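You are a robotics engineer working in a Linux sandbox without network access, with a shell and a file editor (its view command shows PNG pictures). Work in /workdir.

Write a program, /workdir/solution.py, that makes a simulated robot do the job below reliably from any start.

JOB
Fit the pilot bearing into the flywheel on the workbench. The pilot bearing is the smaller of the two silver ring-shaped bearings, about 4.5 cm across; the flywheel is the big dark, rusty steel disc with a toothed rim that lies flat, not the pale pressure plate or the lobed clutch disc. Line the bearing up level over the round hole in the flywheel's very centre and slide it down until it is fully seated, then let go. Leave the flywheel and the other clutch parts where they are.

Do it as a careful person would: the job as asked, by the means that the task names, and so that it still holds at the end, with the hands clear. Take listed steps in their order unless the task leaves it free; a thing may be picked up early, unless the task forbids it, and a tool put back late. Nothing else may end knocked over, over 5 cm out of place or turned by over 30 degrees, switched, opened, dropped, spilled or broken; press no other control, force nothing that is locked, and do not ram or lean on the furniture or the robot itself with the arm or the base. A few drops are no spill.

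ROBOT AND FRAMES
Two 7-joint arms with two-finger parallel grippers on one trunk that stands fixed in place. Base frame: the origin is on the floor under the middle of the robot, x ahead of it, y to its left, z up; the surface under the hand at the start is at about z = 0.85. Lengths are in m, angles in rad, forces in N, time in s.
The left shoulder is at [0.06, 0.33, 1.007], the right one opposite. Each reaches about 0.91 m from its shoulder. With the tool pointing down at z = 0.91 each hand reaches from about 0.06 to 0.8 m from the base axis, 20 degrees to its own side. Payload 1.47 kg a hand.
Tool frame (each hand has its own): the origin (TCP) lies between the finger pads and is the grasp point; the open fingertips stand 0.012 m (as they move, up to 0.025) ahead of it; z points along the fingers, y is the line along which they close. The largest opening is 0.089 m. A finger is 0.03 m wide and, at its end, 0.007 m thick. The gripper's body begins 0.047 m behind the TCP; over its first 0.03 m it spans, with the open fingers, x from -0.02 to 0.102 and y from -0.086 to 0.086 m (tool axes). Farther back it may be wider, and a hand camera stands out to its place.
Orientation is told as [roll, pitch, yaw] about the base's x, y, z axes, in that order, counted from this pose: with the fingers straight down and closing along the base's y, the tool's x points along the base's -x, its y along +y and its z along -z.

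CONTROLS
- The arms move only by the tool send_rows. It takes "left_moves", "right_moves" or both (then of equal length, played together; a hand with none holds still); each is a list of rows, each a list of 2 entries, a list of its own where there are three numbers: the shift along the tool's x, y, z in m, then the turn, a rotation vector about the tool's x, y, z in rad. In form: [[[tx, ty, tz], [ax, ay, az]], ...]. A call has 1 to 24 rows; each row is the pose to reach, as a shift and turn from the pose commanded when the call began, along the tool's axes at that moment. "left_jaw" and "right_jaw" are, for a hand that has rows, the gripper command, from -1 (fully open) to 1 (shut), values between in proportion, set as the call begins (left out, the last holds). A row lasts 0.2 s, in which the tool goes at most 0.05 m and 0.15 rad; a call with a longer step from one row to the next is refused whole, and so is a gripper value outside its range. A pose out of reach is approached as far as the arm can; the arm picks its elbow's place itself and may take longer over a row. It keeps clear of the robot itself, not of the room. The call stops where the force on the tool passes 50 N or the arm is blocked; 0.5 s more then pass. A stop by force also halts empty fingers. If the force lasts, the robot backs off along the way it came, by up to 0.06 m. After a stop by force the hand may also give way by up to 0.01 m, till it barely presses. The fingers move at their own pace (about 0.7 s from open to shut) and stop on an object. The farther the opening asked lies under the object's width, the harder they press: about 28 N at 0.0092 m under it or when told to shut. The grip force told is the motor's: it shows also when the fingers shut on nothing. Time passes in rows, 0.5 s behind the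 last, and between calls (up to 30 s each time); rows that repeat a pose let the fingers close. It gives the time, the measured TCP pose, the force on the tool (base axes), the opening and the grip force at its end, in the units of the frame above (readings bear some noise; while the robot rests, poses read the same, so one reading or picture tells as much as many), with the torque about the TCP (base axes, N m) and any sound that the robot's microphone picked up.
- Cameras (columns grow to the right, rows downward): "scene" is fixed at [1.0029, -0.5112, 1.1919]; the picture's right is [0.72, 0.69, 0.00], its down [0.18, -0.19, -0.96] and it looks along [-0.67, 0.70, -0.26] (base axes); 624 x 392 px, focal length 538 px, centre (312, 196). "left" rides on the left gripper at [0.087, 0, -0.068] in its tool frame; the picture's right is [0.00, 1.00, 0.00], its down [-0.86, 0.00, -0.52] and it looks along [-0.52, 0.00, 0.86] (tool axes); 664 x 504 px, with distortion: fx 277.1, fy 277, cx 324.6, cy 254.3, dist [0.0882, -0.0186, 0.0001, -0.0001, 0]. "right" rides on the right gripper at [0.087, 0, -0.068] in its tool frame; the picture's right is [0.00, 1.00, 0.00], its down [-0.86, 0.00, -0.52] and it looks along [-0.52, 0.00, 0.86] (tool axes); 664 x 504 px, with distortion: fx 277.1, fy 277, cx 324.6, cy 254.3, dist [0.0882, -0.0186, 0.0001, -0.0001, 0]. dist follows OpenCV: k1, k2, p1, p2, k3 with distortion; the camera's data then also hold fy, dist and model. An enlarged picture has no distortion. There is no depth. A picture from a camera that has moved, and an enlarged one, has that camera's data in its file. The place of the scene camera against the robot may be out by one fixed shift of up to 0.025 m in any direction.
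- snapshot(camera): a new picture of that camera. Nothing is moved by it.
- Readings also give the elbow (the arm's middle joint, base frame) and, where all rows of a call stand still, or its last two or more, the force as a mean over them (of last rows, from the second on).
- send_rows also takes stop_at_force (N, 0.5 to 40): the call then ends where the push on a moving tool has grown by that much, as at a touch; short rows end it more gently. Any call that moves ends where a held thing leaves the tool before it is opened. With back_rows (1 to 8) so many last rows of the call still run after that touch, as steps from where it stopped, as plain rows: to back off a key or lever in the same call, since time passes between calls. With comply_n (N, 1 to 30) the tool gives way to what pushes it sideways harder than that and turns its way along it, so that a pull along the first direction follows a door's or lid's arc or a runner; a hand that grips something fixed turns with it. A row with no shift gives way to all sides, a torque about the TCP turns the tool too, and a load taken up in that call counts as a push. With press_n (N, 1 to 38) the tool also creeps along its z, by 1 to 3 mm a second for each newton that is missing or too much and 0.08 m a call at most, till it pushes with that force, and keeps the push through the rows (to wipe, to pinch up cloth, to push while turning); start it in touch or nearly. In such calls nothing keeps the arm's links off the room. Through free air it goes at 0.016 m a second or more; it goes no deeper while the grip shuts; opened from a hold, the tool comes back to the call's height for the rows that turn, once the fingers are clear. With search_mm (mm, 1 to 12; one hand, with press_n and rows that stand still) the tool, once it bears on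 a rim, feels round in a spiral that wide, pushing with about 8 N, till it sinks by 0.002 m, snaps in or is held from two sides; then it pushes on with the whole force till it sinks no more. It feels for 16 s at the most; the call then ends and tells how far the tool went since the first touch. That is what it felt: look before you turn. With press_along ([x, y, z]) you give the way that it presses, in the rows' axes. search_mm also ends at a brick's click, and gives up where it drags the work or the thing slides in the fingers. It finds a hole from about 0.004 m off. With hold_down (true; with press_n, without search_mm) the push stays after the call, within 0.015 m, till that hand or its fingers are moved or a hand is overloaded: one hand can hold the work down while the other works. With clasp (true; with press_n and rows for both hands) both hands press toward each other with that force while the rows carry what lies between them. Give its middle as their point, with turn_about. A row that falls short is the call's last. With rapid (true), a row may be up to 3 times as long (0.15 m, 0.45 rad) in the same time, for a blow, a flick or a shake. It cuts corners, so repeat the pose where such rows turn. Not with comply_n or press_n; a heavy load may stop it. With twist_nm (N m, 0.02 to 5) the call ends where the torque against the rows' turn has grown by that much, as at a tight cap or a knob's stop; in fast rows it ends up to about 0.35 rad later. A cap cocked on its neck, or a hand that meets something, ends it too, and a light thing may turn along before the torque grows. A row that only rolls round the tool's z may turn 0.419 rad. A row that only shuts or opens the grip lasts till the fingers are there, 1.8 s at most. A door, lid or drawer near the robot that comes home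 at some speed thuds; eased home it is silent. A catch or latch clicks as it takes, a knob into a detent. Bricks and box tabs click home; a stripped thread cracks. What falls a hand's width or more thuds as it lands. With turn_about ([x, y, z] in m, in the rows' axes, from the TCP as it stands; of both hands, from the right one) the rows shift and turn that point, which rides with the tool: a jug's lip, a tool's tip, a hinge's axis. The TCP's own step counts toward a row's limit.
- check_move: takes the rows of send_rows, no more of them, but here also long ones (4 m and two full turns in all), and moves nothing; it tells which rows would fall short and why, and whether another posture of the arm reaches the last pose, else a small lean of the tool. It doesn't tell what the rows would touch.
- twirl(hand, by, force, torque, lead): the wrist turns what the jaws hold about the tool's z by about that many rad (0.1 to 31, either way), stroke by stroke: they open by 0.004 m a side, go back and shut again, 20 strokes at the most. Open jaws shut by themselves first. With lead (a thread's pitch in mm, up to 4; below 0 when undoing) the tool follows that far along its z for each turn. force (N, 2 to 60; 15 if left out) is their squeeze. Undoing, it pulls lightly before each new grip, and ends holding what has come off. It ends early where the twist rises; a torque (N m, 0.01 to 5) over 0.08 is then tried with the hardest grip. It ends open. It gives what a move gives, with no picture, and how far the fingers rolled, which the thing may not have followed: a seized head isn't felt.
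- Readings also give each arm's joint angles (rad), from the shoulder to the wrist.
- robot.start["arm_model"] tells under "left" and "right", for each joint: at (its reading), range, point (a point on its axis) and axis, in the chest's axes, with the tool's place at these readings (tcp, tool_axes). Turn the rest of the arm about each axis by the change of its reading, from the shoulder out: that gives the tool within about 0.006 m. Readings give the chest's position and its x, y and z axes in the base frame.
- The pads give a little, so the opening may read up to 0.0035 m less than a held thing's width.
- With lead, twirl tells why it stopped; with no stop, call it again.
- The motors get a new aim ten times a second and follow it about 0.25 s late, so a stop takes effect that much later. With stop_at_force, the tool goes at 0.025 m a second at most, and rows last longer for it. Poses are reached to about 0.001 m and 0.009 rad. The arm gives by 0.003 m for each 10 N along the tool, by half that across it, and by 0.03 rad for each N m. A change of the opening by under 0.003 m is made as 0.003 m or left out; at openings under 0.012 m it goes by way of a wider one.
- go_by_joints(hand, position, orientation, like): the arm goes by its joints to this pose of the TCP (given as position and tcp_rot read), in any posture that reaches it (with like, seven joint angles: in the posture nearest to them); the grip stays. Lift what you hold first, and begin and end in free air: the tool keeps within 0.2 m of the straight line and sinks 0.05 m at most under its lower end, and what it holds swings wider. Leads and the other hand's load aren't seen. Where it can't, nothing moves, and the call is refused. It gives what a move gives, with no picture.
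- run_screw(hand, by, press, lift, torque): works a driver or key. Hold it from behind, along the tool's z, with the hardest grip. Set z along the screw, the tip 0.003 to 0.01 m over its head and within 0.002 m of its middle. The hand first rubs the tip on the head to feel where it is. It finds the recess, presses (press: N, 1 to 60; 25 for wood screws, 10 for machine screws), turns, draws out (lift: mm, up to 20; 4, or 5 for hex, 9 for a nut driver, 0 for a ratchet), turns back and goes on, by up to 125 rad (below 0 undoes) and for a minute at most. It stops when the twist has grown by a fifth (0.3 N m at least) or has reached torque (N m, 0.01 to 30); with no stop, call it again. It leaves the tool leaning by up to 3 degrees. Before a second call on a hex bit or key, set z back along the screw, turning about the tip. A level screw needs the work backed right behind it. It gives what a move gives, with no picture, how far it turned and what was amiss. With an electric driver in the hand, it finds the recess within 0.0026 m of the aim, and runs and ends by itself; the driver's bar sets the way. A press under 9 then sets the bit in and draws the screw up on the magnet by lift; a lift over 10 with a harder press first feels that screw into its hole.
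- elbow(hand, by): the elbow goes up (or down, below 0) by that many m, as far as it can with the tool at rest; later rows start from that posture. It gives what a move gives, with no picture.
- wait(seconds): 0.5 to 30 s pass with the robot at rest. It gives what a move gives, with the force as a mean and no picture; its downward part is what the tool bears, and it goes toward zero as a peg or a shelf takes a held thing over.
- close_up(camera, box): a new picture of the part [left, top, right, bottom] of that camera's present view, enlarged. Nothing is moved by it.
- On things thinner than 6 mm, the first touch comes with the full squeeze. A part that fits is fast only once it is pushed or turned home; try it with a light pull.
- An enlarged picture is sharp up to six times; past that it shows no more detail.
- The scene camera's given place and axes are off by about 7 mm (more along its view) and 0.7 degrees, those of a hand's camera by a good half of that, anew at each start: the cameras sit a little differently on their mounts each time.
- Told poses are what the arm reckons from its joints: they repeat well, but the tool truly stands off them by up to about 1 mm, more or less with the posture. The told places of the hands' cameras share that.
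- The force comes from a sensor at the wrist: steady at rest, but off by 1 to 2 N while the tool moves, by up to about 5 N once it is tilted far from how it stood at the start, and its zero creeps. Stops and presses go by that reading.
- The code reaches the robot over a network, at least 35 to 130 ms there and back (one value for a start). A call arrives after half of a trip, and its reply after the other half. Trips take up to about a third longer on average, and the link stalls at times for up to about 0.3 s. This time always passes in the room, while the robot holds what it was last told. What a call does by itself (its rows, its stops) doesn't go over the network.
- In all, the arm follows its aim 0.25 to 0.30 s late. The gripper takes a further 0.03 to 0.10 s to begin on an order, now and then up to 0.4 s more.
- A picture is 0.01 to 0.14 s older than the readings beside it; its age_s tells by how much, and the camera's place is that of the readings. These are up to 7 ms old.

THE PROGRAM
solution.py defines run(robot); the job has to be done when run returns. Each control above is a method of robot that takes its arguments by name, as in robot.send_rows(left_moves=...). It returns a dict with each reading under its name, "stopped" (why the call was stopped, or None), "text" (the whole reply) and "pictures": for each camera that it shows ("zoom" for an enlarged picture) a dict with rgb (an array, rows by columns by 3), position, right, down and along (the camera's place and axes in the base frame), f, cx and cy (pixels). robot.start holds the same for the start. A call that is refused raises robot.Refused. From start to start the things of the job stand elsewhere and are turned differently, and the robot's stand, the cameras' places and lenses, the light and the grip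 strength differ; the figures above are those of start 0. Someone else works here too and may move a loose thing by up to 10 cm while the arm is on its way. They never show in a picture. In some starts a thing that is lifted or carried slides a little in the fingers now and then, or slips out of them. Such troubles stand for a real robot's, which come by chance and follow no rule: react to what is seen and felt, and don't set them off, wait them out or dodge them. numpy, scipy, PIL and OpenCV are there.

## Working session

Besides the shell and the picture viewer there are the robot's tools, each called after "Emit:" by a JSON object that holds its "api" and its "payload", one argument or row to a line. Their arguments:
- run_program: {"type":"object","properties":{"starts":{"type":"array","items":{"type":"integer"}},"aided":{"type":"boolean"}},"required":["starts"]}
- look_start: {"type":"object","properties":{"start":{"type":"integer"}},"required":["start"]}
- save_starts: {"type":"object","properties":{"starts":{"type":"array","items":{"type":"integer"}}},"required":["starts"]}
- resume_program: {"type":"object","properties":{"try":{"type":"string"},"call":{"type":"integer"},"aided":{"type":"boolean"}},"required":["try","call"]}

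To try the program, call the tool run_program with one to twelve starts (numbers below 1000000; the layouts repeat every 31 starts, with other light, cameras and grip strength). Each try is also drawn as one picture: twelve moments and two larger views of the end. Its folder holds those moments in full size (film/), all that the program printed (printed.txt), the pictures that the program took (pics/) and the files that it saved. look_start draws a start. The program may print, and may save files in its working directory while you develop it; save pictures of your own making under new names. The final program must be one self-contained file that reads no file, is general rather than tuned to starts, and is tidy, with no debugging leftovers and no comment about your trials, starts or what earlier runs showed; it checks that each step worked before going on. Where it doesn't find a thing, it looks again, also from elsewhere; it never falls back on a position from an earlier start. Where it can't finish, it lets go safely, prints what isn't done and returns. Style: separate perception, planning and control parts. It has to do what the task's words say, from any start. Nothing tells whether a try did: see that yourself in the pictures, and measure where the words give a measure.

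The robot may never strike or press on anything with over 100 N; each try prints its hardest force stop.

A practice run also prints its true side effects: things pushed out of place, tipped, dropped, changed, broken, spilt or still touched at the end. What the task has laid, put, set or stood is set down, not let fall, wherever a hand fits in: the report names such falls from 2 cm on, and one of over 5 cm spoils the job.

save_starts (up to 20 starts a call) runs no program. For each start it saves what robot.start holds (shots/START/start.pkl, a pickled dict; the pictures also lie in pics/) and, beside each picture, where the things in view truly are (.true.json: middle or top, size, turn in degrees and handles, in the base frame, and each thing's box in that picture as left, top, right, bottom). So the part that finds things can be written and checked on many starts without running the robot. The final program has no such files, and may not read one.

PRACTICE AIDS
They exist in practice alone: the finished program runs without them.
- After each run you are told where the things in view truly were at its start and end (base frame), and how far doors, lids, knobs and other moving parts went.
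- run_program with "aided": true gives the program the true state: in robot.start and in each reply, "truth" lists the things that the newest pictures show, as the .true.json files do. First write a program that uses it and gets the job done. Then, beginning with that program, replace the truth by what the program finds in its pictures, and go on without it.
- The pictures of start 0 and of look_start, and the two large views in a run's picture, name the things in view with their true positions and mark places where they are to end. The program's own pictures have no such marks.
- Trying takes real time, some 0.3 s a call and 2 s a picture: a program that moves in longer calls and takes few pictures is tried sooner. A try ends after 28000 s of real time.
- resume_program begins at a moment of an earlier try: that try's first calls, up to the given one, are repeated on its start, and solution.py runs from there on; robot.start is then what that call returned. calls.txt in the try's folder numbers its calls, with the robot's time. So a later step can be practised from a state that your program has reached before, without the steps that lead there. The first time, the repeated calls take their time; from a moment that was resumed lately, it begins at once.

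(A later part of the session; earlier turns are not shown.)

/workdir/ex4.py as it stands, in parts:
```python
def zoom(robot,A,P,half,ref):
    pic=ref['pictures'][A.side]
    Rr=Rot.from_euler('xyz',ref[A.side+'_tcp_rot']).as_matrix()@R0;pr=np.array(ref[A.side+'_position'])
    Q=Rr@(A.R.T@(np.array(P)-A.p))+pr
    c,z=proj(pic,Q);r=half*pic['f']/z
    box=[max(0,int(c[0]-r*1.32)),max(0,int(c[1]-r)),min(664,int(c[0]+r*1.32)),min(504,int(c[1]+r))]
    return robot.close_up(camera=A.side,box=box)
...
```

Emit:
{"api": "run_program", "payload": {
  "starts": [100,101,102,103,104,105,106,107,108,109,110,111],
  "aided": false
}}

```text
start 100: the program ran to its end; ended at 163 s after 115 calls; force stops 0; side effects: none; picture: runs/022_start100/film.png
truly, at the start (base frame, m): pilot bearing middle [0.491, 0.098, 0.855], turned -20.0 degrees; flywheel's centre bore top [0.741, 0.004, 0.857], turned -90.0 degrees; small washer middle [0.624, 0.16, 0.853], turned -90.0 degrees; cover bolt middle [0.62, 0.036, 0.884], turned -90.0 degrees; black card end middle [0.665, 0.168, 0.853], turned to 0.0 degrees (shut 0.0, open 150.0); purple battery pack release button middle [0.723, 0.216, 0.895], slid to -0.0 (shut 0.0, open 0.003); cover bolt middle [0.709, 0.125, 0.884], turned -90.0 degrees; parts scale tare button middle [0.639, 0.42, 0.869], slid to -0.0 (shut 0.0, open 0.002); flattened wiper sleeve middle [0.73, 0.166, 0.853], turned -90.0 degrees; cover bolt middle [0.653, -0.084, 0.884], turned -90.0 degrees; plastic tag middle [0.63, -0.035, 0.851], turned -90.0 degrees; purple battery pack middle [0.769, 0.206, 0.878], turned -102.0 degrees; flywheel middle [0.741, 0.004, 0.875], turned -90.0 degrees; plastic tag middle [0.631, -0.269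, 0.851], turned -90.0 degrees; black card end middle [0.797, 0.165, 0.853], turned to 0.0 degrees (shut 0.0, open 150.0)
truly, at the end (base frame, m): pilot bearing middle [0.741, 0.005, 0.863], turned -15.0 degrees; flywheel's centre bore top [0.741, 0.004, 0.857], turned -90.0 degrees; cover bolt middle [0.62, 0.036, 0.884], turned -90.0 degrees; small washer middle [0.624, 0.16, 0.853], turned -90.0 degrees; cover bolt middle [0.708, 0.125, 0.884], turned -90.0 degrees; black card end middle [0.664, 0.168, 0.853], turned to 0.0 degrees (shut 0.0, open 150.0); purple battery pack release button middle [0.722, 0.216, 0.895], slid to -0.0 (shut 0.0, open 0.003); plastic tag middle [0.63, -0.035, 0.851], turned -90.0 degrees; flattened wiper sleeve middle [0.73, 0.166, 0.853], turned -90.0 degrees; cover bolt middle [0.652, -0.084, 0.884], turned -90.0 degrees; flywheel middle [0.741, 0.004, 0.875], turned -90.0 degrees; purple battery pack middle [0.769, 0.206, 0.878], turned -102.0 degrees; oily cardboard middle [0.765, 0.025, 0.851], turned -90.0 degrees; cover bolt middle [0.829, 0.092, 0.884], turned -90.0 degrees; parts scale tare button middle [0.639, 0.42, 0.869], slid to -0.0 (shut 0.0, open 0.002); cardboard sheet middle [0.775, -0.087, 0.855], turned -90.0 degrees
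truly, parts that move: black card end turns from 0 (shut) to 150 (open) degrees: 0 at the start, 0 to 0 on the way, 0 at the end; purple battery pack release button slides from 0 (shut) to 3 (open) mm: -0 at the start, -0 to -0 on the way, -0 at the end; parts scale tare button slides from 0 (shut) to 2 (open) mm: -0 at the start, -0 to -0 on the way, -0 at the end; black card end turns from 0 (shut) to 150 (open) degrees: 0 at the start, 0 to 0 on the way, 0 at the end; black card end turns from 0 (shut) to 150 (open) degrees: 0 at the start, 0 to 0 on the way, 0 at the end
The pilot bearing is seated in the flywheel.

start 101: the program ran to its end; ended at 94 s after 76 calls; force stops 0; side effects: none; picture: runs/022_start101/film.png
truly, at the start (base frame, m): pilot bearing middle [0.453, -0.03, 0.855], turned 2.0 degrees; flywheel's centre bore top [0.741, 0.004, 0.857], turned -90.0 degrees; plastic tag middle [0.631, -0.269, 0.851], turned -90.0 degrees; cover bolt middle [0.653, -0.084, 0.884], turned -90.0 degrees; plastic tag middle [0.63, -0.035, 0.851], turned -90.0 degrees; cover bolt middle [0.62, 0.036, 0.884], turned -90.0 degrees; pressure plate middle [0.736, -0.211, 0.894], turned -90.0 degrees; terminal clamp bolt middle [0.681, -0.388, 0.861], turned to -0.0 degrees (shut 0.0, open 720.0); small washer middle [0.624, 0.16, 0.853], turned -90.0 degrees; red box flap middle [0.677, -0.39, 0.851], turned -90.0 degrees; battery terminal clamp middle [0.682, -0.408, 0.859], turned -98.0 degrees; round cream release button middle [0.724, -0.386, 0.9], slid to -0.0 (shut 0.0, open 0.004); black card end middle [0.665, 0.168, 0.853], turned to 0.0 degrees (shut 0.0, open 150.0); cover bolt middle [0.709, 0.125, 0.884], turned -90.0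 degrees; cardboard sheet middle [0.775, -0.087, 0.855], turned -90.0 degrees; flywheel middle [0.741, 0.004, 0.875], turned -90.0 degrees
truly, at the end (base frame, m): pilot bearing middle [0.741, 0.004, 0.863], turned -9.0 degrees; flywheel's centre bore top [0.741, 0.004, 0.857], turned -90.0 degrees; cover bolt middle [0.652, -0.084, 0.884], turned -90.0 degrees; cover bolt middle [0.62, 0.037, 0.884], turned -90.0 degrees; plastic tag middle [0.63, -0.035, 0.851], turned -90.0 degrees; pressure plate middle [0.735, -0.211, 0.894], turned -90.0 degrees; plastic tag middle [0.631, -0.269, 0.851], turned -90.0 degrees; flywheel middle [0.741, 0.004, 0.875], turned -90.0 degrees; cardboard sheet middle [0.775, -0.087, 0.855], turned -90.0 degrees; cover bolt middle [0.709, 0.125, 0.884], turned -90.0 degrees; round cream release button middle [0.724, -0.386, 0.9], slid to -0.0 (shut 0.0, open 0.004); oily cardboard middle [0.765, 0.025, 0.851], turned -90.0 degrees; small washer middle [0.624, 0.16, 0.853], turned -90.0 degrees; terminal clamp bolt middle [0.68, -0.388, 0.861], turned to -0.0 degrees (shut 0.0, open 720.0); cover bolt middle [0.862, -0.028, 0.884], turned -90.0 degrees; red box flap middle [0.677, -0.39, 0.851], turned -90.0 degrees
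truly, parts that move: terminal clamp bolt turns from 0 (shut) to 720 (open) degrees: -0 at the start, -0 to -0 on the way, -0 at the end; round cream release button slides from 0 (shut) to 4 (open) mm: -0 at the start, -0 to -0 on the way, -0 at the end; black card end turns from 0 (shut) to 150 (open) degrees: 0 at the start, 0 to 0 on the way, 0 at the end; black card end turns from 0 (shut) to 150 (open) degrees: 0 at the start, 0 to 0 on the way, 0 at the end; black card end turns from 0 (shut) to 150 (open) degrees: 0 at the start, 0 to 0 on the way, 0 at the end; purple battery pack release button slides from 0 (shut) to 3 (open) mm: -0 at the start, -0 to -0 on the way, -0 at the end
The pilot bearing is seated in the flywheel.

start 102: the program ran to its end; ended at 130 s after 96 calls; force stops 0; side effects: none; picture: runs/022_start102/film.png
truly, at the start (base frame, m): pilot bearing middle [0.399, -0.021, 0.855], turned -46.0 degrees; flywheel's centre bore top [0.691, -0.046, 0.857], turned -90.0 degrees; cover bolt middle [0.57, -0.014, 0.884], turned -90.0 degrees; small washer middle [0.574, 0.11, 0.853], turned -90.0 degrees; cover bolt middle [0.603, -0.134, 0.884], turned -90.0 degrees; black card end middle [0.615, 0.118, 0.853], turned to 0.0 degrees (shut 0.0, open 150.0); cover bolt middle [0.659, 0.075, 0.884], turned -90.0 degrees; purple battery pack release button middle [0.673, 0.166, 0.895], slid to -0.0 (shut 0.0, open 0.003); plastic tag middle [0.58, -0.085, 0.851], turned -90.0 degrees; plastic tag middle [0.581, -0.319, 0.851], turned -90.0 degrees; flattened wiper sleeve middle [0.68, 0.116, 0.853], turned -90.0 degrees; parts scale tare button middle [0.589, 0.37, 0.869], slid to -0.0 (shut 0.0, open 0.002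); pressure plate middle [0.686, -0.261, 0.894], turned -90.0 degrees; purple battery pack middle [0.719, 0.156, 0.878], turned -102.0 degrees
truly, at the end (base frame, m): pilot bearing middle [0.691, -0.045, 0.863], turned -54.0 degrees; flywheel's centre bore top [0.691, -0.046, 0.857], turned -90.0 degrees; cover bolt middle [0.602, -0.134, 0.884], turned -90.0 degrees; cover bolt middle [0.57, -0.013, 0.884], turned -90.0 degrees; plastic tag middle [0.58, -0.085, 0.851], turned -90.0 degrees; flywheel middle [0.691, -0.046, 0.875], turned -90.0 degrees; pressure plate middle [0.685, -0.261, 0.894], turned -90.0 degrees; cardboard sheet middle [0.725, -0.137, 0.855], turned -90.0 degrees; cover bolt middle [0.659, 0.075, 0.884], turned -90.0 degrees; plastic tag middle [0.581, -0.319, 0.851], turned -90.0 degrees; oily cardboard middle [0.715, -0.025, 0.851], turned -90.0 degrees; small washer middle [0.574, 0.11, 0.853], turned -90.0 degrees; cover bolt middle [0.812, -0.078, 0.884], turned -90.0 degrees; clutch disc middle [0.868, -0.162, 0.951], turned -90.0 degrees; black card end middle [0.615, 0.118, 0.853], turned to 0.0 degrees (shut 0.0, open 150.0); cover bolt middle [0.779, 0.043, 0.884], turned -90.0 degrees
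truly, parts that move: black card end turns from 0 (shut) to 150 (open) degrees: 0 at the start, 0 to 0 on the way, 0 at the end; purple battery pack release button slides from 0 (shut) to 3 (open) mm: -0 at the start, -0 to -0 on the way, -0 at the end; parts scale tare button slides from 0 (shut) to 2 (open) mm: -0 at the start, -0 to -0 on the way, -0 at the end; black card end turns from 0 (shut) to 150 (open) degrees: 0 at the start, 0 to 0 on the way, 0 at the end; black card end turns from 0 (shut) to 150 (open) degrees: 0 at the start, 0 to 0 on the way, 0 at the end
The pilot bearing is seated in the flywheel.

start 103: the program ran to its end; ended at 97 s after 77 calls; force stops 0; side effects: none; picture: runs/022_start103/film.png
truly, at the start (base frame, m): pilot bearing middle [0.443, 0.066, 0.855], turned -6.0 degrees; flywheel's centre bore top [0.691, 0.004, 0.857], turned -90.0 degrees; cover bolt middle [0.603, -0.084, 0.884], turned -90.0 degrees; cover bolt middle [0.57, 0.036, 0.884], turned -90.0 degrees; plastic tag middle [0.58, -0.035, 0.851], turned -90.0 degrees; small washer middle [0.574, 0.16, 0.853], turned -90.0 degrees; plastic tag middle [0.581, -0.269, 0.851], turned -90.0 degrees; black card end middle [0.615, 0.168, 0.853], turned to 0.0 degrees (shut 0.0, open 150.0); cover bolt middle [0.659, 0.125, 0.884], turned -90.0 degrees; pressure plate middle [0.686, -0.211, 0.894], turned -90.0 degrees; purple battery pack release button middle [0.673, 0.216, 0.895], slid to -0.0 (shut 0.0, open 0.003); flywheel middle [0.691, 0.004, 0.875], turned -90.0 degrees; flattened wiper sleeve middle [0.681, 0.166, 0.853], turned -90.0 degrees; cardboard sheet middle [0.725, -0.087, 0.855], turned -90.0 degrees; parts scale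 tare button middle [0.589, 0.42, 0.869], slid to -0.0 (shut 0.0, open 0.002); purple battery pack middle [0.719, 0.206, 0.878], turned -102.0 degrees
truly, at the end (base frame, m): pilot bearing middle [0.69, 0.004, 0.863], turned 5.0 degrees; flywheel's centre bore top [0.691, 0.004, 0.857], turned -90.0 degrees; cover bolt middle [0.57, 0.036, 0.884], turned -90.0 degrees; cover bolt middle [0.658, 0.125, 0.884], turned -90.0 degrees; small washer middle [0.574, 0.16, 0.853], turned -90.0 degrees; purple battery pack release button middle [0.673, 0.216, 0.895], slid to -0.0 (shut 0.0, open 0.003); black card end middle [0.614, 0.168, 0.853], turned to 0.0 degrees (shut 0.0, open 150.0); flattened wiper sleeve middle [0.68, 0.166, 0.853], turned -90.0 degrees; flywheel middle [0.691, 0.004, 0.875], turned -90.0 degrees; purple battery pack middle [0.719, 0.206, 0.878], turned -102.0 degrees; plastic tag middle [0.58, -0.035, 0.851], turned -90.0 degrees; cover bolt middle [0.602, -0.084, 0.884], turned -90.0 degrees; cover bolt middle [0.779, 0.092, 0.884], turned -90.0 degrees; oily cardboard middle [0.715, 0.025, 0.851], turned -90.0 degrees; purple padded envelope middle [0.858, 0.075, 0.966], turned -91.0 degrees; short steel punch middle [0.82, 0.151, 0.857], turned -90.0 degrees
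truly, parts that move: black card end turns from 0 (shut) to 150 (open) degrees: 0 at the start, 0 to 0 on the way, 0 at the end; purple battery pack release button slides from 0 (shut) to 3 (open) mm: -0 at the start, -0 to -0 on the way, -0 at the end; parts scale tare button slides from 0 (shut) to 2 (open) mm: -0 at the start, -0 to -0 on the way, -0 at the end; black card end turns from 0 (shut) to 150 (open) degrees: 0 at the start, 0 to 0 on the way, 0 at the end; black card end turns from 0 (shut) to 150 (open) degrees: 0 at the start, 0 to 0 on the way, 0 at the end
The pilot bearing is seated in the flywheel.

start 104: the program ran to its end; ended at 132 s after 109 calls; force stops 0; side effects: none; picture: runs/022_start104/film.png
truly, at the start (base frame, m): pilot bearing middle [0.428, 0.077, 0.855], turned 73.0 degrees; flywheel's centre bore top [0.791, -0.046, 0.857], turned -90.0 degrees; cover bolt middle [0.67, -0.014, 0.884], turned -90.0 degrees; cover bolt middle [0.703, -0.134, 0.884], turned -90.0 degrees; plastic tag middle [0.68, -0.085, 0.851], turned -90.0 degrees; small washer middle [0.674, 0.11, 0.853], turned -90.0 degrees; plastic tag middle [0.681, -0.319, 0.851], turned -90.0 degrees
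truly, at the end (base frame, m): pilot bearing middle [0.79, -0.046, 0.863], turned 47.0 degrees; flywheel's centre bore top [0.791, -0.046, 0.857], turned -90.0 degrees; cover bolt middle [0.702, -0.134, 0.884], turned -90.0 degrees; cover bolt middle [0.67, -0.013, 0.884], turned -90.0 degrees; plastic tag middle [0.68, -0.085, 0.851], turned -90.0 degrees; flywheel middle [0.791, -0.046, 0.875], turned -90.0 degrees; pressure plate middle [0.785, -0.261, 0.894], turned -90.0 degrees; plastic tag middle [0.681, -0.319, 0.851], turned -90.0 degrees; cover bolt middle [0.758, 0.075, 0.884], turned -90.0 degrees; small washer middle [0.674, 0.11, 0.853], turned -90.0 degrees; cardboard sheet middle [0.825, -0.137, 0.855], turned -90.0 degrees; black card end middle [0.714, 0.118, 0.853], turned to 0.0 degrees (shut 0.0, open 150.0); oily cardboard middle [0.815, -0.025, 0.851], turned -90.0 degrees; flattened wiper sleeve middle [0.78, 0.116, 0.853], turned -90.0 degrees; purple battery pack release button middle [0.772, 0.166, 0.895], slid to -0.0 (shut 0.0, open 0.003); cover bolt middle [0.879, 0.042, 0.884], turned -90.0 degrees
truly, parts that move: black card end turns from 0 (shut) to 150 (open) degrees: 0 at the start, 0 to 0 on the way, 0 at the end; purple battery pack release button slides from 0 (shut) to 3 (open) mm: -0 at the start, -0 to -0 on the way, -0 at the end; parts scale tare button slides from 0 (shut) to 2 (open) mm: -0 at the start, -0 to -0 on the way, -0 at the end; black card end turns from 0 (shut) to 150 (open) degrees: 0 at the start, 0 to 0 on the way, 0 at the end; black card end turns from 0 (shut) to 150 (open) degrees: 0 at the start, 0 to 0 on the way, 0 at the end
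The pilot bearing is seated in the flywheel.

start 105: the program ran to its end; ended at 105 s after 85 calls; force stops 0; side effects: none; picture: runs/022_start105/film.png
truly, at the start (base frame, m): pilot bearing middle [0.38, 0.143, 0.855], turned 80.0 degrees; flywheel's centre bore top [0.691, 0.004, 0.857], turned -90.0 degrees; cover bolt middle [0.57, 0.036, 0.884], turned -90.0 degrees; small washer middle [0.574, 0.16, 0.853], turned -90.0 degrees; cover bolt middle [0.603, -0.084, 0.884], turned -90.0 degrees; plastic tag middle [0.58, -0.035, 0.851], turned -90.0 degrees; black card end middle [0.615, 0.168, 0.853], turned to 0.0 degrees (shut 0.0, open 150.0); cover bolt middle [0.659, 0.125, 0.884], turned -90.0 degrees; purple battery pack release button middle [0.673, 0.216, 0.895], slid to -0.0 (shut 0.0, open 0.003); plastic tag middle [0.581, -0.269, 0.851], turned -90.0 degrees; flattened wiper sleeve middle [0.68, 0.166, 0.853], turned -90.0 degrees; pressure plate middle [0.686, -0.211, 0.894], turned -90.0 degrees; parts scale tare button middle [0.589, 0.42, 0.869], slid to -0.0 (shut 0.0, open 0.002); flywheel middle [0.691, 0.004, 0.875], turned -90.0 degrees; purple battery pack middle [0.719, 0.206, 0.878], turned -102.0 degrees; cardboard sheet middle [0.725, -0.087, 0.855], turned -90.0 degrees
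truly, at the end (base frame, m): pilot bearing middle [0.691, 0.004, 0.863], turned 74.0 degrees; flywheel's centre bore top [0.69, 0.004, 0.857], turned -90.0 degrees; cover bolt middle [0.57, 0.037, 0.884], turned -90.0 degrees; cover bolt middle [0.658, 0.125, 0.884], turned -90.0 degrees; small washer middle [0.574, 0.16, 0.853], turned -90.0 degrees; purple battery pack release button middle [0.672, 0.216, 0.895], slid to -0.0 (shut 0.0, open 0.003); black card end middle [0.614, 0.168, 0.853], turned to 0.0 degrees (shut 0.0, open 150.0); flattened wiper sleeve middle [0.68, 0.166, 0.853], turned -90.0 degrees; flywheel middle [0.69, 0.004, 0.875], turned -90.0 degrees; purple battery pack middle [0.719, 0.206, 0.878], turned -102.0 degrees; plastic tag middle [0.58, -0.035, 0.851], turned -90.0 degrees; cover bolt middle [0.602, -0.084, 0.884], turned -90.0 degrees; cover bolt middle [0.779, 0.093, 0.884], turned -90.0 degrees; oily cardboard middle [0.715, 0.025, 0.851], turned -90.0 degrees; black card end middle [0.746, 0.165, 0.853], turned to 0.0 degrees (shut 0.0, open 150.0); purple padded envelope middle [0.858, 0.076, 0.966], turned -91.0 degrees
truly, parts that move: black card end turns from 0 (shut) to 150 (open) degrees: 0 at the start, 0 to 0 on the way, 0 at the end; purple battery pack release button slides from 0 (shut) to 3 (open) mm: -0 at the start, -0 to -0 on the way, -0 at the end; parts scale tare button slides from 0 (shut) to 2 (open) mm: -0 at the start, -0 to -0 on the way, -0 at the end; black card end turns from 0 (shut) to 150 (open) degrees: 0 at the start, 0 to 0 on the way, 0 at the end; black card end turns from 0 (shut) to 150 (open) degrees: 0 at the start, 0 to 0 on the way, 0 at the end; black card end turns from 0 (shut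) to 150 (open) degrees: 0 at the start, 0 to 0 on the way, 0 at the end; black card end turns from 0 (shut) to 150 (open) degrees: 0 at the start, 0 to 0 on the way, 0 at the end
The pilot bearing is seated in the flywheel.

start 106: the program ran to its end; ended at 126 s after 110 calls; force stops 0; side effects: none; picture: runs/022_start106/film.png
truly, at the start (base frame, m): pilot bearing middle [0.377, -0.084, 0.855], turned 13.0 degrees; flywheel's centre bore top [0.741, 0.004, 0.857], turned -90.0 degrees; cover bolt middle [0.62, 0.036, 0.884], turned -90.0 degrees; small washer middle [0.624, 0.16, 0.853], turned -90.0 degrees; cover bolt middle [0.653, -0.084, 0.884], turned -90.0 degrees; black card end middle [0.665, 0.168, 0.853], turned to 0.0 degrees (shut 0.0, open 150.0); cover bolt middle [0.709, 0.125, 0.884], turned -90.0 degrees; plastic tag middle [0.63, -0.035, 0.851], turned -90.0 degrees; plastic tag middle [0.631, -0.269, 0.851], turned -90.0 degrees; purple battery pack release button middle [0.723, 0.216, 0.895], slid to -0.0 (shut 0.0, open 0.003)
truly, at the end (base frame, m): pilot bearing middle [0.741, 0.005, 0.863], turned 0.0 degrees; flywheel's centre bore top [0.741, 0.004, 0.857], turned -90.0 degrees; cover bolt middle [0.652, -0.084, 0.884], turned -90.0 degrees; cover bolt middle [0.62, 0.037, 0.884], turned -90.0 degrees; plastic tag middle [0.63, -0.035, 0.851], turned -90.0 degrees; pressure plate middle [0.735, -0.211, 0.894], turned -90.0 degrees; plastic tag middle [0.631, -0.269, 0.851], turned -90.0 degrees; flywheel middle [0.741, 0.004, 0.875], turned -90.0 degrees; cardboard sheet middle [0.775, -0.087, 0.855], turned -90.0 degrees; cover bolt middle [0.708, 0.125, 0.884], turned -90.0 degrees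; round cream release button middle [0.724, -0.386, 0.9], slid to -0.0 (shut 0.0, open 0.004); oily cardboard middle [0.765, 0.025, 0.851], turned -90.0 degrees; small washer middle [0.624, 0.16, 0.853], turned -90.0 degrees; terminal clamp bolt middle [0.68, -0.388, 0.861], turned to -0.0 degrees (shut 0.0, open 720.0); cover bolt middle [0.861, -0.028, 0.884], turned -90.0 degrees; red box flap middle [0.677, -0.389, 0.851], turned -90.0 degrees
truly, parts that move: black card end turns from 0 (shut) to 150 (open) degrees: 0 at the start, 0 to 0 on the way, 0 at the end; purple battery pack release button slides from 0 (shut) to 3 (open) mm: -0 at the start, -0 to -0 on the way, -0 at the end; round cream release button slides from 0 (shut) to 4 (open) mm: -0 at the start, -0 to -0 on the way, -0 at the end; terminal clamp bolt turns from 0 (shut) to 720 (open) degrees: -0 at the start, -0 to -0 on the way, -0 at the end; black card end turns from 0 (shut) to 150 (open) degrees: 0 at the start, 0 to 0 on the way, 0 at the end; black card end turns from 0 (shut) to 150 (open) degrees: 0 at the start, 0 to 0 on the way, 0 at the end
The pilot bearing is seated in the flywheel.

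start 107: the program ran to its end; ended at 112 s after 82 calls; force stops 0; side effects: none; picture: runs/022_start107/film.png
truly, at the start (base frame, m): pilot bearing middle [0.41, 0.186, 0.855], turned 100.0 degrees; flywheel's centre bore top [0.741, 0.054, 0.857], turned -90.0 degrees; cover bolt middle [0.653, -0.034, 0.884], turned -90.0 degrees; cover bolt middle [0.62, 0.086, 0.884], turned -90.0 degrees; small washer middle [0.624, 0.21, 0.853], turned -90.0 degrees; plastic tag middle [0.63, 0.015, 0.851], turned -90.0 degrees; plastic tag middle [0.631, -0.219, 0.851], turned -90.0 degrees; black card end middle [0.665, 0.218, 0.853], turned to 0.0 degrees (shut 0.0, open 150.0)
truly, at the end (base frame, m): pilot bearing middle [0.74, 0.054, 0.863], turned 102.0 degrees; flywheel's centre bore top [0.741, 0.054, 0.857], turned -90.0 degrees; cover bolt middle [0.62, 0.086, 0.884], turned -90.0 degrees; cover bolt middle [0.709, 0.175, 0.884], turned -90.0 degrees; small washer middle [0.624, 0.21, 0.853], turned -90.0 degrees; cover bolt middle [0.652, -0.034, 0.884], turned -90.0 degrees; plastic tag middle [0.63, 0.015, 0.851], turned -90.0 degrees; black card end middle [0.664, 0.218, 0.853], turned to 0.0 degrees (shut 0.0, open 150.0); purple battery pack release button middle [0.723, 0.266, 0.895], slid to -0.0 (shut 0.0, open 0.003); flywheel middle [0.741, 0.054, 0.875], turned -90.0 degrees; oily cardboard middle [0.765, 0.075, 0.851], turned -90.0 degrees; purple battery pack middle [0.769, 0.256, 0.878], turned -102.0 degrees; cover bolt middle [0.829, 0.142, 0.884], turned -90.0 degrees; black card end middle [0.797, 0.215, 0.853], turned to 0.0 degrees (shut 0.0, open 150.0); cardboard sheet middle [0.775, -0.037, 0.855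], turned -90.0 degrees; cover bolt middle [0.862, 0.022, 0.884], turned -90.0 degrees
truly, parts that move: black card end turns from 0 (shut) to 150 (open) degrees: 0 at the start, 0 to 0 on the way, 0 at the end; black card end turns from 0 (shut) to 150 (open) degrees: 0 at the start, 0 to 0 on the way, 0 at the end; purple battery pack release button slides from 0 (shut) to 3 (open) mm: -0 at the start, -0 to -0 on the way, -0 at the end; black card end turns from 0 (shut) to 150 (open) degrees: 0 at the start, 0 to 0 on the way, 0 at the end; parts scale tare button slides from 0 (shut) to 2 (open) mm: -0 at the start, -0 to -0 on the way, -0 at the end
The pilot bearing is seated in the flywheel.

start 108: the program ran to its end; ended at 106 s after 84 calls; force stops 0; side effects: none; picture: runs/022_start108/film.png
truly, at the start (base frame, m): pilot bearing middle [0.492, 0.247, 0.855], turned 145.0 degrees; flywheel's centre bore top [0.741, 0.004, 0.857], turned -90.0 degrees; cover bolt middle [0.62, 0.036, 0.884], turned -90.0 degrees; parts scale tare button middle [0.639, 0.42, 0.869], slid to -0.0 (shut 0.0, open 0.002); cover bolt middle [0.653, -0.084, 0.884], turned -90.0 degrees; plastic tag middle [0.63, -0.035, 0.851], turned -90.0 degrees; small washer middle [0.624, 0.16, 0.853], turned -90.0 degrees; black card end middle [0.665, 0.168, 0.853], turned to 0.0 degrees (shut 0.0, open 150.0); purple battery pack release button middle [0.723, 0.216, 0.895], slid to -0.0 (shut 0.0, open 0.003); plastic tag middle [0.631, -0.269, 0.851], turned -90.0 degrees; cover bolt middle [0.709, 0.125, 0.884], turned -90.0 degrees; flattened wiper sleeve middle [0.731, 0.166, 0.853], turned -90.0 degrees; spare cover bolt middle [0.63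, 0.59, 0.863], turned -90.0 degrees; parts scale middle [0.725, 0.475, 0.859], turned -90.0 degrees; pressure plate middle [0.736, -0.211, 0.894], turned -90.0 degrees; flywheel middle [0.741, 0.004, 0.875], turned -90.0 degrees
truly, at the end (base frame, m): pilot bearing middle [0.74, 0.004, 0.863], turned 122.0 degrees; flywheel's centre bore top [0.741, 0.004, 0.857], turned -90.0 degrees; cover bolt middle [0.62, 0.036, 0.884], turned -90.0 degrees; small washer middle [0.624, 0.16, 0.853], turned -90.0 degrees; cover bolt middle [0.709, 0.125, 0.884], turned -90.0 degrees; black card end middle [0.664, 0.168, 0.853], turned to 0.0 degrees (shut 0.0, open 150.0); purple battery pack release button middle [0.723, 0.216, 0.895], slid to -0.0 (shut 0.0, open 0.003); plastic tag middle [0.63, -0.035, 0.851], turned -90.0 degrees; flattened wiper sleeve middle [0.73, 0.166, 0.853], turned -90.0 degrees; cover bolt middle [0.652, -0.084, 0.884], turned -90.0 degrees; flywheel middle [0.741, 0.004, 0.875], turned -90.0 degrees; purple battery pack middle [0.769, 0.206, 0.878], turned -102.0 degrees; oily cardboard middle [0.765, 0.025, 0.851], turned -90.0 degrees; black card end middle [0.797, 0.165, 0.853], turned to 0.0 degrees (shut 0.0, open 150.0); cover bolt middle [0.829, 0.092, 0.884], turned -90.0 degrees; parts scale tare button middle [0.639, 0.42, 0.869], slid to -0.0 (shut 0.0, open 0.002)
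truly, parts that move: parts scale tare button slides from 0 (shut) to 2 (open) mm: -0 at the start, -0 to -0 on the way, -0 at the end; black card end turns from 0 (shut) to 150 (open) degrees: 0 at the start, 0 to 0 on the way, 0 at the end; purple battery pack release button slides from 0 (shut) to 3 (open) mm: -0 at the start, -0 to -0 on the way, -0 at the end; vice jaw slides from 0 (shut) to 80 (open) mm: 0 at the start, 0 to 0 on the way, 0 at the end; black card end turns from 0 (shut) to 150 (open) degrees: 0 at the start, 0 to 0 on the way, 0 at the end; black card end turns from 0 (shut) to 150 (open) degrees: 0 at the start, 0 to 0 on the way, 0 at the end
The pilot bearing is seated in the flywheel.

start 109: the program ran to its end; ended at 87 s after 63 calls; force stops 0; side effects: none; picture: runs/022_start109/film.png
truly, at the start (base frame, m): pilot bearing middle [0.358, 0.053, 0.855], turned -169.0 degrees; flywheel's centre bore top [0.741, -0.046, 0.857], turned -90.0 degrees; cover bolt middle [0.62, -0.014, 0.884], turned -90.0 degrees; small washer middle [0.624, 0.11, 0.853], turned -90.0 degrees; black card end middle [0.665, 0.118, 0.853], turned to 0.0 degrees (shut 0.0, open 150.0); cover bolt middle [0.653, -0.134, 0.884], turned -90.0 degrees; cover bolt middle [0.709, 0.075, 0.884], turned -90.0 degrees; purple battery pack release button middle [0.723, 0.166, 0.895], slid to -0.0 (shut 0.0, open 0.003); plastic tag middle [0.63, -0.085, 0.851], turned -90.0 degrees
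truly, at the end (base frame, m): pilot bearing middle [0.74, -0.046, 0.863], turned -153.0 degrees; flywheel's centre bore top [0.741, -0.046, 0.857], turned -90.0 degrees; small washer middle [0.624, 0.11, 0.853], turned -90.0 degrees; cover bolt middle [0.62, -0.014, 0.884], turned -90.0 degrees; cover bolt middle [0.708, 0.075, 0.884], turned -90.0 degrees; purple battery pack release button middle [0.723, 0.166, 0.895], slid to -0.0 (shut 0.0, open 0.003); black card end middle [0.664, 0.118, 0.853], turned to 0.0 degrees (shut 0.0, open 150.0); flattened wiper sleeve middle [0.73, 0.116, 0.853], turned -90.0 degrees; purple battery pack middle [0.769, 0.156, 0.878], turned -102.0 degrees; plastic tag middle [0.63, -0.085, 0.851], turned -90.0 degrees; flywheel middle [0.741, -0.046, 0.875], turned -90.0 degrees; cover bolt middle [0.652, -0.134, 0.884], turned -90.0 degrees; oily cardboard middle [0.765, -0.025, 0.851], turned -90.0 degrees; cover bolt middle [0.829, 0.042, 0.884], turned -90.0 degrees; grey voltage converter middle [0.846, 0.22, 0.881], turned -82.0 degrees; black battery pack middle [0.885, 0.154, 0.893], turned -147.0 degrees
truly, parts that move: black card end turns from 0 (shut) to 150 (open) degrees: 0 at the start, 0 to 0 on the way, 0 at the end; purple battery pack release button slides from 0 (shut) to 3 (open) mm: -0 at the start, -0 to -0 on the way, -0 at the end; black card end turns from 0 (shut) to 150 (open) degrees: 0 at the start, 0 to 0 on the way, 0 at the end; black card end turns from 0 (shut) to 150 (open) degrees: 0 at the start, 0 to 0 on the way, 0 at the end; parts scale tare button slides from 0 (shut) to 2 (open) mm: -0 at the start, -0 to -0 on the way, -0 at the end
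The pilot bearing is seated in the flywheel.

start 110: the program ran to its end; ended at 94 s after 65 calls; force stops 0; side effects: none; picture: runs/022_start110/film.png
truly, at the start (base frame, m): pilot bearing middle [0.522, 0.153, 0.855], turned -132.0 degrees; flywheel's centre bore top [0.741, -0.046, 0.857], turned -90.0 degrees; cover bolt middle [0.653, -0.134, 0.884], turned -90.0 degrees; cover bolt middle [0.62, -0.014, 0.884], turned -90.0 degrees; plastic tag middle [0.63, -0.085, 0.851], turned -90.0 degrees; small washer middle [0.624, 0.11, 0.853], turned -90.0 degrees; plastic tag middle [0.631, -0.319, 0.851], turned -90.0 degrees
truly, at the end (base frame, m): pilot bearing middle [0.74, -0.045, 0.863], turned -129.0 degrees; flywheel's centre bore top [0.741, -0.046, 0.857], turned -90.0 degrees; small washer middle [0.624, 0.11, 0.853], turned -90.0 degrees; cover bolt middle [0.62, -0.014, 0.884], turned -90.0 degrees; cover bolt middle [0.708, 0.075, 0.884], turned -90.0 degrees; purple battery pack release button middle [0.722, 0.166, 0.895], slid to -0.0 (shut 0.0, open 0.003); black card end middle [0.664, 0.118, 0.853], turned to 0.0 degrees (shut 0.0, open 150.0); flattened wiper sleeve middle [0.73, 0.116, 0.853], turned -90.0 degrees; purple battery pack middle [0.769, 0.156, 0.878], turned -102.0 degrees; plastic tag middle [0.63, -0.085, 0.851], turned -90.0 degrees; flywheel middle [0.741, -0.046, 0.875], turned -90.0 degrees; cover bolt middle [0.652, -0.134, 0.884], turned -90.0 degrees; black card end middle [0.796, 0.115, 0.853], turned to 0.0 degrees (shut 0.0, open 150.0); parts scale tare button middle [0.639, 0.37, 0.869], slid to -0.0 (shut 0.0, open 0.002); oily cardboard middle [0.765, -0.025, 0.851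], turned -90.0 degrees; cover bolt middle [0.829, 0.042, 0.884], turned -90.0 degrees
truly, parts that move: black card end turns from 0 (shut) to 150 (open) degrees: 0 at the start, 0 to 0 on the way, 0 at the end; purple battery pack release button slides from 0 (shut) to 3 (open) mm: -0 at the start, -0 to -0 on the way, -0 at the end; black card end turns from 0 (shut) to 150 (open) degrees: 0 at the start, 0 to 0 on the way, 0 at the end; black card end turns from 0 (shut) to 150 (open) degrees: 0 at the start, 0 to 0 on the way, 0 at the end; parts scale tare button slides from 0 (shut) to 2 (open) mm: -0 at the start, -0 to -0 on the way, -0 at the end
The pilot bearing is seated in the flywheel.

start 111: the program ran to its end; ended at 88 s after 63 calls; force stops 0; side effects: none; picture: runs/022_start111/film.png
truly, at the start (base frame, m): pilot bearing middle [0.389, -0.218, 0.855], turned 61.0 degrees; flywheel's centre bore top [0.741, 0.004, 0.857], turned -90.0 degrees; cover bolt middle [0.62, 0.036, 0.884], turned -90.0 degrees; small washer middle [0.624, 0.16, 0.853], turned -90.0 degrees; black card end middle [0.665, 0.168, 0.853], turned to 0.0 degrees (shut 0.0, open 150.0); plastic tag middle [0.63, -0.035, 0.851], turned -90.0 degrees; cover bolt middle [0.709, 0.125, 0.884], turned -90.0 degrees; cover bolt middle [0.653, -0.084, 0.884], turned -90.0 degrees; purple battery pack release button middle [0.723, 0.216, 0.895], slid to -0.0 (shut 0.0, open 0.003); plastic tag middle [0.631, -0.269, 0.851], turned -90.0 degrees; flattened wiper sleeve middle [0.731, 0.166, 0.853], turned -90.0 degrees; flywheel middle [0.741, 0.004, 0.875], turned -90.0 degrees
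truly, at the end (base frame, m): pilot bearing middle [0.74, 0.004, 0.863], turned 68.0 degrees; flywheel's centre bore top [0.741, 0.004, 0.857], turned -90.0 degrees; cover bolt middle [0.652, -0.084, 0.884], turned -90.0 degrees; cover bolt middle [0.62, 0.037, 0.884], turned -90.0 degrees; plastic tag middle [0.63, -0.035, 0.851], turned -90.0 degrees; pressure plate middle [0.735, -0.211, 0.894], turned -90.0 degrees; plastic tag middle [0.631, -0.269, 0.851], turned -90.0 degrees; flywheel middle [0.741, 0.004, 0.875], turned -90.0 degrees; vice jaw middle [0.32, 0.71, 0.92], slid to 0.0 (shut 0.0, open 0.08); cardboard sheet middle [0.775, -0.087, 0.855], turned -90.0 degrees; vice screw bar middle [0.245, 0.71, 0.896], turned to 0.0 degrees (shut 0.0, open 200.0); cover bolt middle [0.708, 0.125, 0.884], turned -90.0 degrees; round cream release button middle [0.724, -0.386, 0.9], slid to -0.0 (shut 0.0, open 0.004); oily cardboard middle [0.765, 0.025, 0.851], turned -90.0 degrees; small washer middle [0.624, 0.16, 0.853], turned -90.0 degrees; terminal clamp bolt middle [0.68, -0.388, 0.861], turned to -0.0 degrees (shut 0.0, open 720.0)
truly, parts that move: black card end turns from 0 (shut) to 150 (open) degrees: 0 at the start, 0 to 0 on the way, 0 at the end; purple battery pack release button slides from 0 (shut) to 3 (open) mm: -0 at the start, -0 to -0 on the way, -0 at the end; vice jaw slides from 0 (shut) to 80 (open) mm: 0 at the start, 0 to 0 on the way, 0 at the end; vice screw bar turns from 0 (shut) to 200 (open) degrees: 0 at the start, 0 to 0 on the way, 0 at the end; round cream release button slides from 0 (shut) to 4 (open) mm: -0 at the start, -0 to -0 on the way, -0 at the end; terminal clamp bolt turns from 0 (shut) to 720 (open) degrees: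 -0 at the start, -0 to -0 on the way, -0 at the end; black card end turns from 0 (shut) to 150 (open) degrees: 0 at the start, 0 to 0 on the way, 0 at the end; black card end turns from 0 (shut) to 150 (open) degrees: 0 at the start, 0 to 0 on the way, 0 at the end
The pilot bearing is seated in the flywheel.
```

View /workdir/runs/022_start100/film.png

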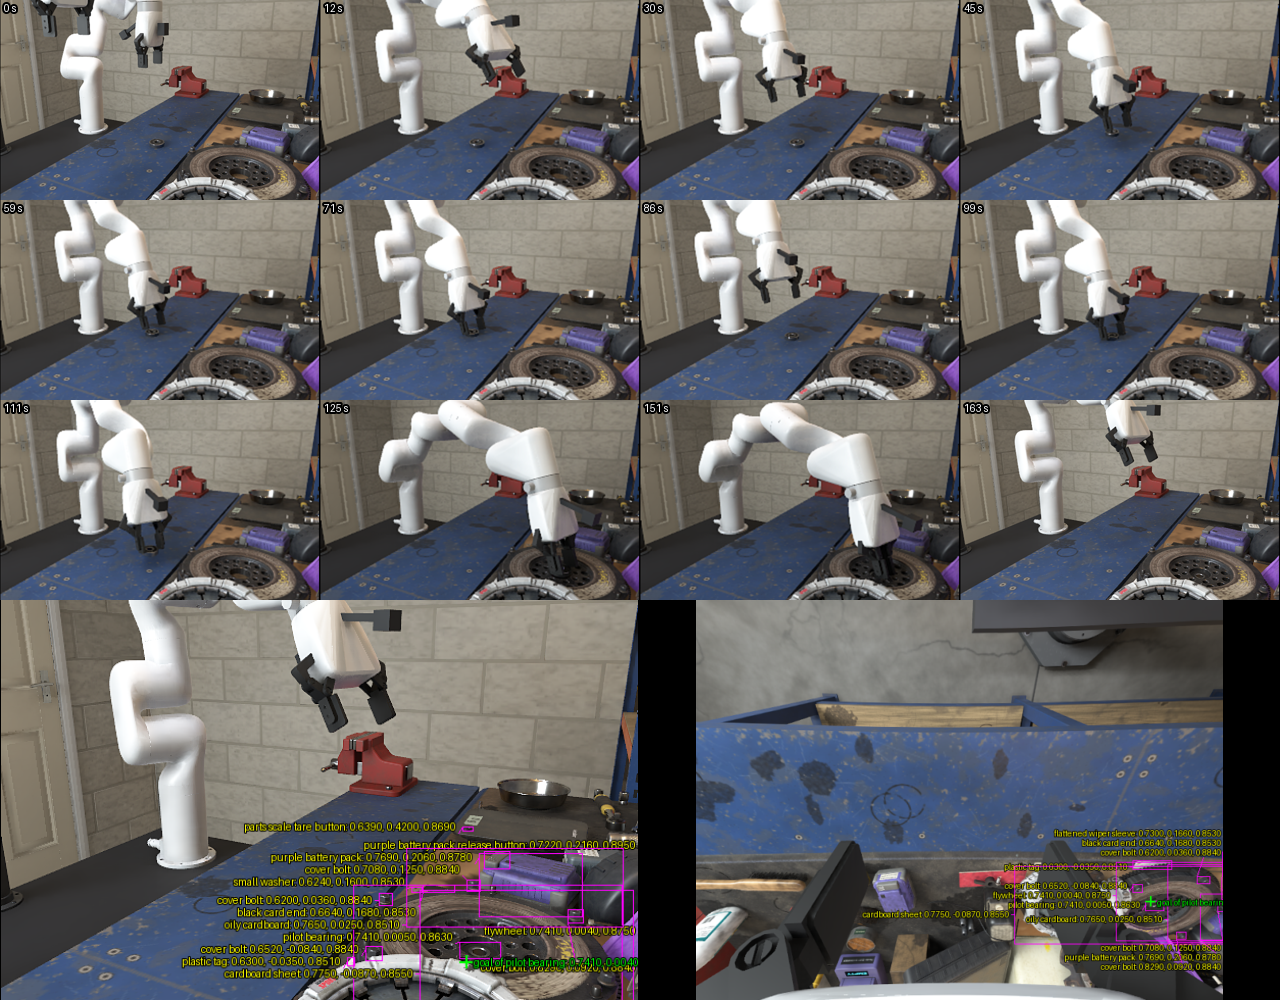

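```bash
cd /workdir && cp solution.py solution_run022.py && cat runs/022_start100/calls.txt | cut -c1-230 | head -130; ls runs/022_start100 runs/022_start100/pics | head -80
```

```text
1 5.0 s send_rows
2 6.5 s send_rows
3 10.3 s go_by_joints
4 11.6 s send_rows
5 11.8 s snapshot
6 13.9 s send_rows
7 14.0 s close_up
8 17.0 s send_rows
9 17.1 s close_up
10 21.6 s send_rows
11 21.7 s close_up
12 24.6 s send_rows
13 24.7 s close_up
14 25.9 s send_rows
15 28.4 s send_rows
16 28.6 s snapshot
17 29.1 s close_up
18 29.6 s check_move
19 30.7 s send_rows
20 32.6 s send_rows
21 37.3 s send_rows
22 37.4 s close_up
23 45.4 s send_rows
24 46.7 s send_rows
25 47.8 s send_rows
26 49.7 s send_rows
27 49.9 s snapshot
28 50.4 s close_up
29 50.7 s check_move
30 52.0 s send_rows
31 53.9 s send_rows
32 58.6 s send_rows
33 58.8 s close_up
34 60.0 s send_rows
35 63.5 s send_rows
36 63.6 s close_up
37 65.0 s send_rows
38 66.1 s send_rows
39 67.2 s send_rows
40 68.4 s send_rows
41 69.5 s send_rows
42 70.6 s send_rows
43 72.3 s send_rows
44 72.5 s close_up
45 74.0 s send_rows
46 75.7 s send_rows
47 77.4 s wait
48 79.5 s send_rows
49 80.8 s send_rows
50 82.1 s send_rows
51 83.2 s send_rows
52 85.1 s send_rows
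53 85.2 s snapshot
54 85.7 s close_up
55 86.2 s check_move
56 87.5 s send_rows
57 89.4 s send_rows
58 94.1 s send_rows
59 94.2 s close_up
60 95.6 s send_rows
61 99.1 s send_rows
62 99.2 s close_up
63 100.7 s send_rows
64 101.8 s send_rows
65 102.9 s send_rows
66 104.0 s send_rows
67 105.1 s send_rows
68 106.8 s send_rows
69 106.9 s close_up
70 108.5 s send_rows
71 111.0 s send_rows
72 112.5 s send_rows
73 115.4 s send_rows
74 115.6 s close_up
75 116.1 s close_up
76 117.7 s send_rows
77 118.8 s send_rows
78 119.9 s send_rows
79 121.0 s send_rows
80 122.1 s send_rows
81 123.2 s send_rows
82 123.4 s close_up
83 123.8 s close_up
84 125.0 s send_rows
85 126.2 s send_rows
86 127.2 s send_rows
87 128.4 s send_rows
88 129.5 s send_rows
89 130.6 s send_rows
90 130.7 s close_up
91 131.1 s close_up
92 133.9 s send_rows
93 134.0 s close_up
94 134.4 s close_up
95 136.2 s send_rows
96 137.6 s send_rows
97 138.7 s send_rows
98 140.0 s send_rows
99 140.1 s close_up
100 140.3 s close_up
101 142.6 s send_rows
102 143.9 s send_rows
103 145.8 s send_rows
104 147.9 s send_rows
105 150.6 s send_rows
106 151.9 s send_rows
107 153.0 s send_rows
108 154.9 s send_rows
109 156.2 s send_rows
110 156.3 s close_up
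111 156.6 s close_up
112 158.2 s send_rows
113 159.4 s send_rows
114 161.4 s send_rows
115 163.4 s send_rows
runs/022_start100:
calls.txt
film
film.png
pics
printed.txt
solution.py

runs/022_start100/pics:
000_left.json
000_left.png
000_right.json
000_right.png
000_scene.json
000_scene.png
007_left.json
007_left.png
009_zoom.json
009_zoom.png
012_zoom.json
012_zoom.png
014_zoom.json
014_zoom.png
017_zoom.json
017_zoom.png
020_left.json
020_left.png
021_zoom.json
021_zoom.png
028_zoom.json
028_zoom.png
034_left.json
034_left.png
035_zoom.json
035_zoom.png
042_zoom.json
042_zoom.png
045_zoom.json
045_zoom.png
055_zoom.json
055_zoom.png
066_left.json
066_left.png
067_zoom.json
067_zoom.png
074_zoom.json
074_zoom.png
078_zoom.json
078_zoom.png
086_zoom.json
086_zoom.png
092_zoom.json
092_zoom.png
093_zoom.json
093_zoom.png
101_zoom.json
101_zoom.png
102_zoom.json
102_zoom.png
110_zoom.json
110_zoom.png
111_zoom.json
111_zoom.png
114_zoom.json
114_zoom.png
115_zoom.json
115_zoom.png
120_zoom.json
120_zoom.png
121_zoom.json
121_zoom.png
133_zoom.json
133_zoom.png
134_zoom.json
134_zoom.png
```

```bash
cd /workdir && for d in runs/022_start*; do echo "$d waits=$(grep -c ' wait' $d/calls.txt) check_moves=$(grep -c check_move $d/calls.txt) snapshots=$(grep -c snapshot $d/calls.txt) joints=$(grep -c go_by_joints $d/calls.txt) | $(grep ' wait' $d/calls.txt | tr '\n' ';')"; done
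python3 - <<'E'
import glob
from PIL import Image, ImageDraw
ds=sorted(glob.glob('/workdir/runs/022_start*'))
W,H=330,250
S=Image.new('RGB',(4*W,3*H))
for i,d in enumerate(ds):
    p=sorted(glob.glob(d+'/pics/*zoom.png'))[-1]
    im=Image.open(p).convert('RGB').resize((W,H))
    ImageDraw.Draw(im).text((4,4),d.split('_')[-1],fill=(255,255,0))
    S.paste(im,((i%4)*W,(i//4)*H))
S.save('/workdir/sheet_022_end.png')
E
```

```text
runs/022_start100 waits=1 check_moves=3 snapshots=4 joints=1 | 47 77.4 s wait;
runs/022_start101 waits=0 check_moves=1 snapshots=2 joints=1 | 
runs/022_start102 waits=1 check_moves=3 snapshots=4 joints=1 | 44 67.5 s wait;
runs/022_start103 waits=0 check_moves=1 snapshots=2 joints=1 | 
runs/022_start104 waits=0 check_moves=1 snapshots=3 joints=2 | 
runs/022_start105 waits=0 check_moves=1 snapshots=2 joints=1 | 
runs/022_start106 waits=0 check_moves=1 snapshots=2 joints=1 | 
runs/022_start107 waits=1 check_moves=2 snapshots=3 joints=1 | 29 44.2 s wait;
runs/022_start108 waits=0 check_moves=1 snapshots=2 joints=1 | 
runs/022_start109 waits=0 check_moves=1 snapshots=2 joints=1 | 
runs/022_start110 waits=0 check_moves=1 snapshots=2 joints=1 | 
runs/022_start111 waits=0 check_moves=1 snapshots=2 joints=1 | 
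```

View /workdir/sheet_022_end.png

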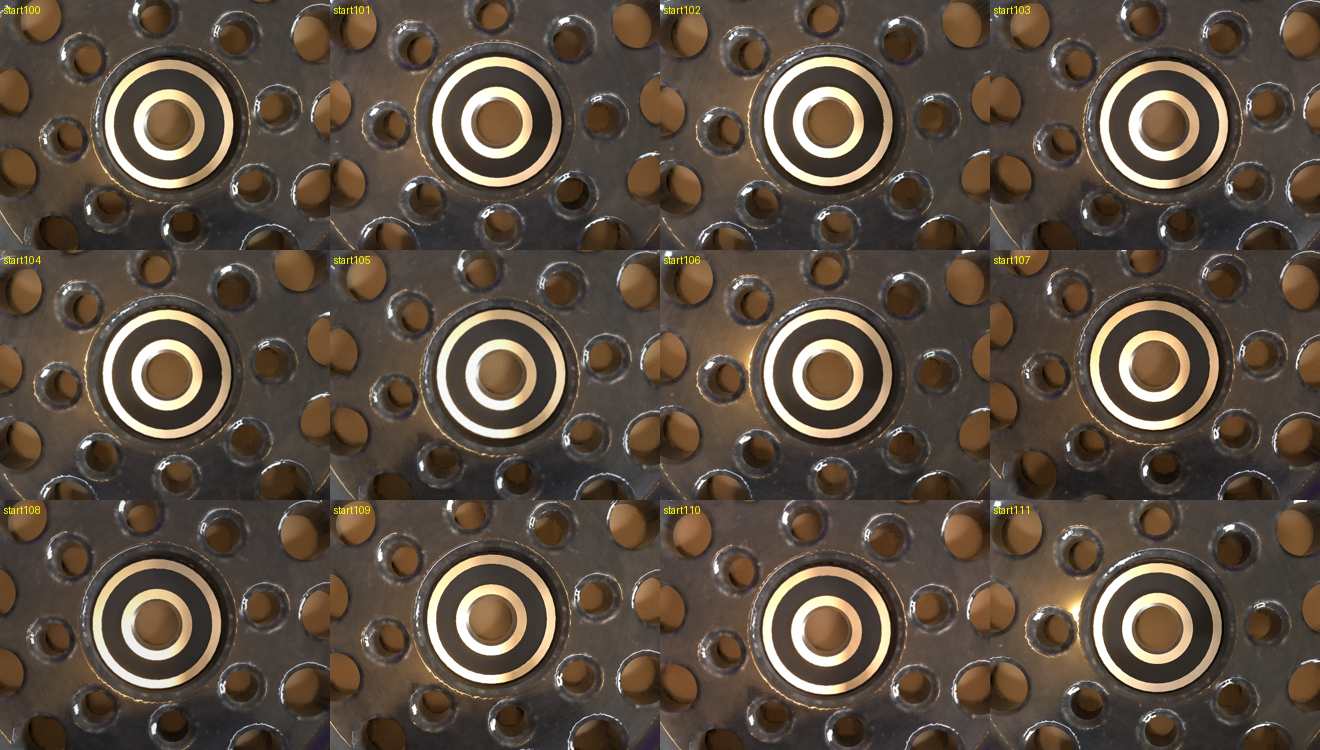

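```bash
cd /workdir && for s in 102 107; do echo == $s; n=$(grep ' wait' runs/022_start$s/calls.txt | cut -d' ' -f1); sed -n "$((n-5)),$((n+8))p" runs/022_start$s/calls.txt; done
```

```text
== 102
39 61.4 s send_rows
40 63.1 s send_rows
41 63.2 s close_up
42 64.7 s send_rows
43 66.0 s send_rows
44 67.5 s wait
45 69.3 s send_rows
46 70.4 s send_rows
47 71.6 s send_rows
48 72.5 s send_rows
49 74.3 s send_rows
50 74.3 s snapshot
51 74.7 s close_up
52 75.1 s check_move
== 107
24 38.4 s close_up
25 39.6 s send_rows
26 40.6 s send_rows
27 42.3 s send_rows
28 42.4 s close_up
29 44.2 s wait
30 45.4 s send_rows
31 48.9 s send_rows
32 50.5 s send_rows
33 51.7 s send_rows
34 53.0 s send_rows
35 54.0 s send_rows
36 55.7 s send_rows
37 55.8 s snapshot
```

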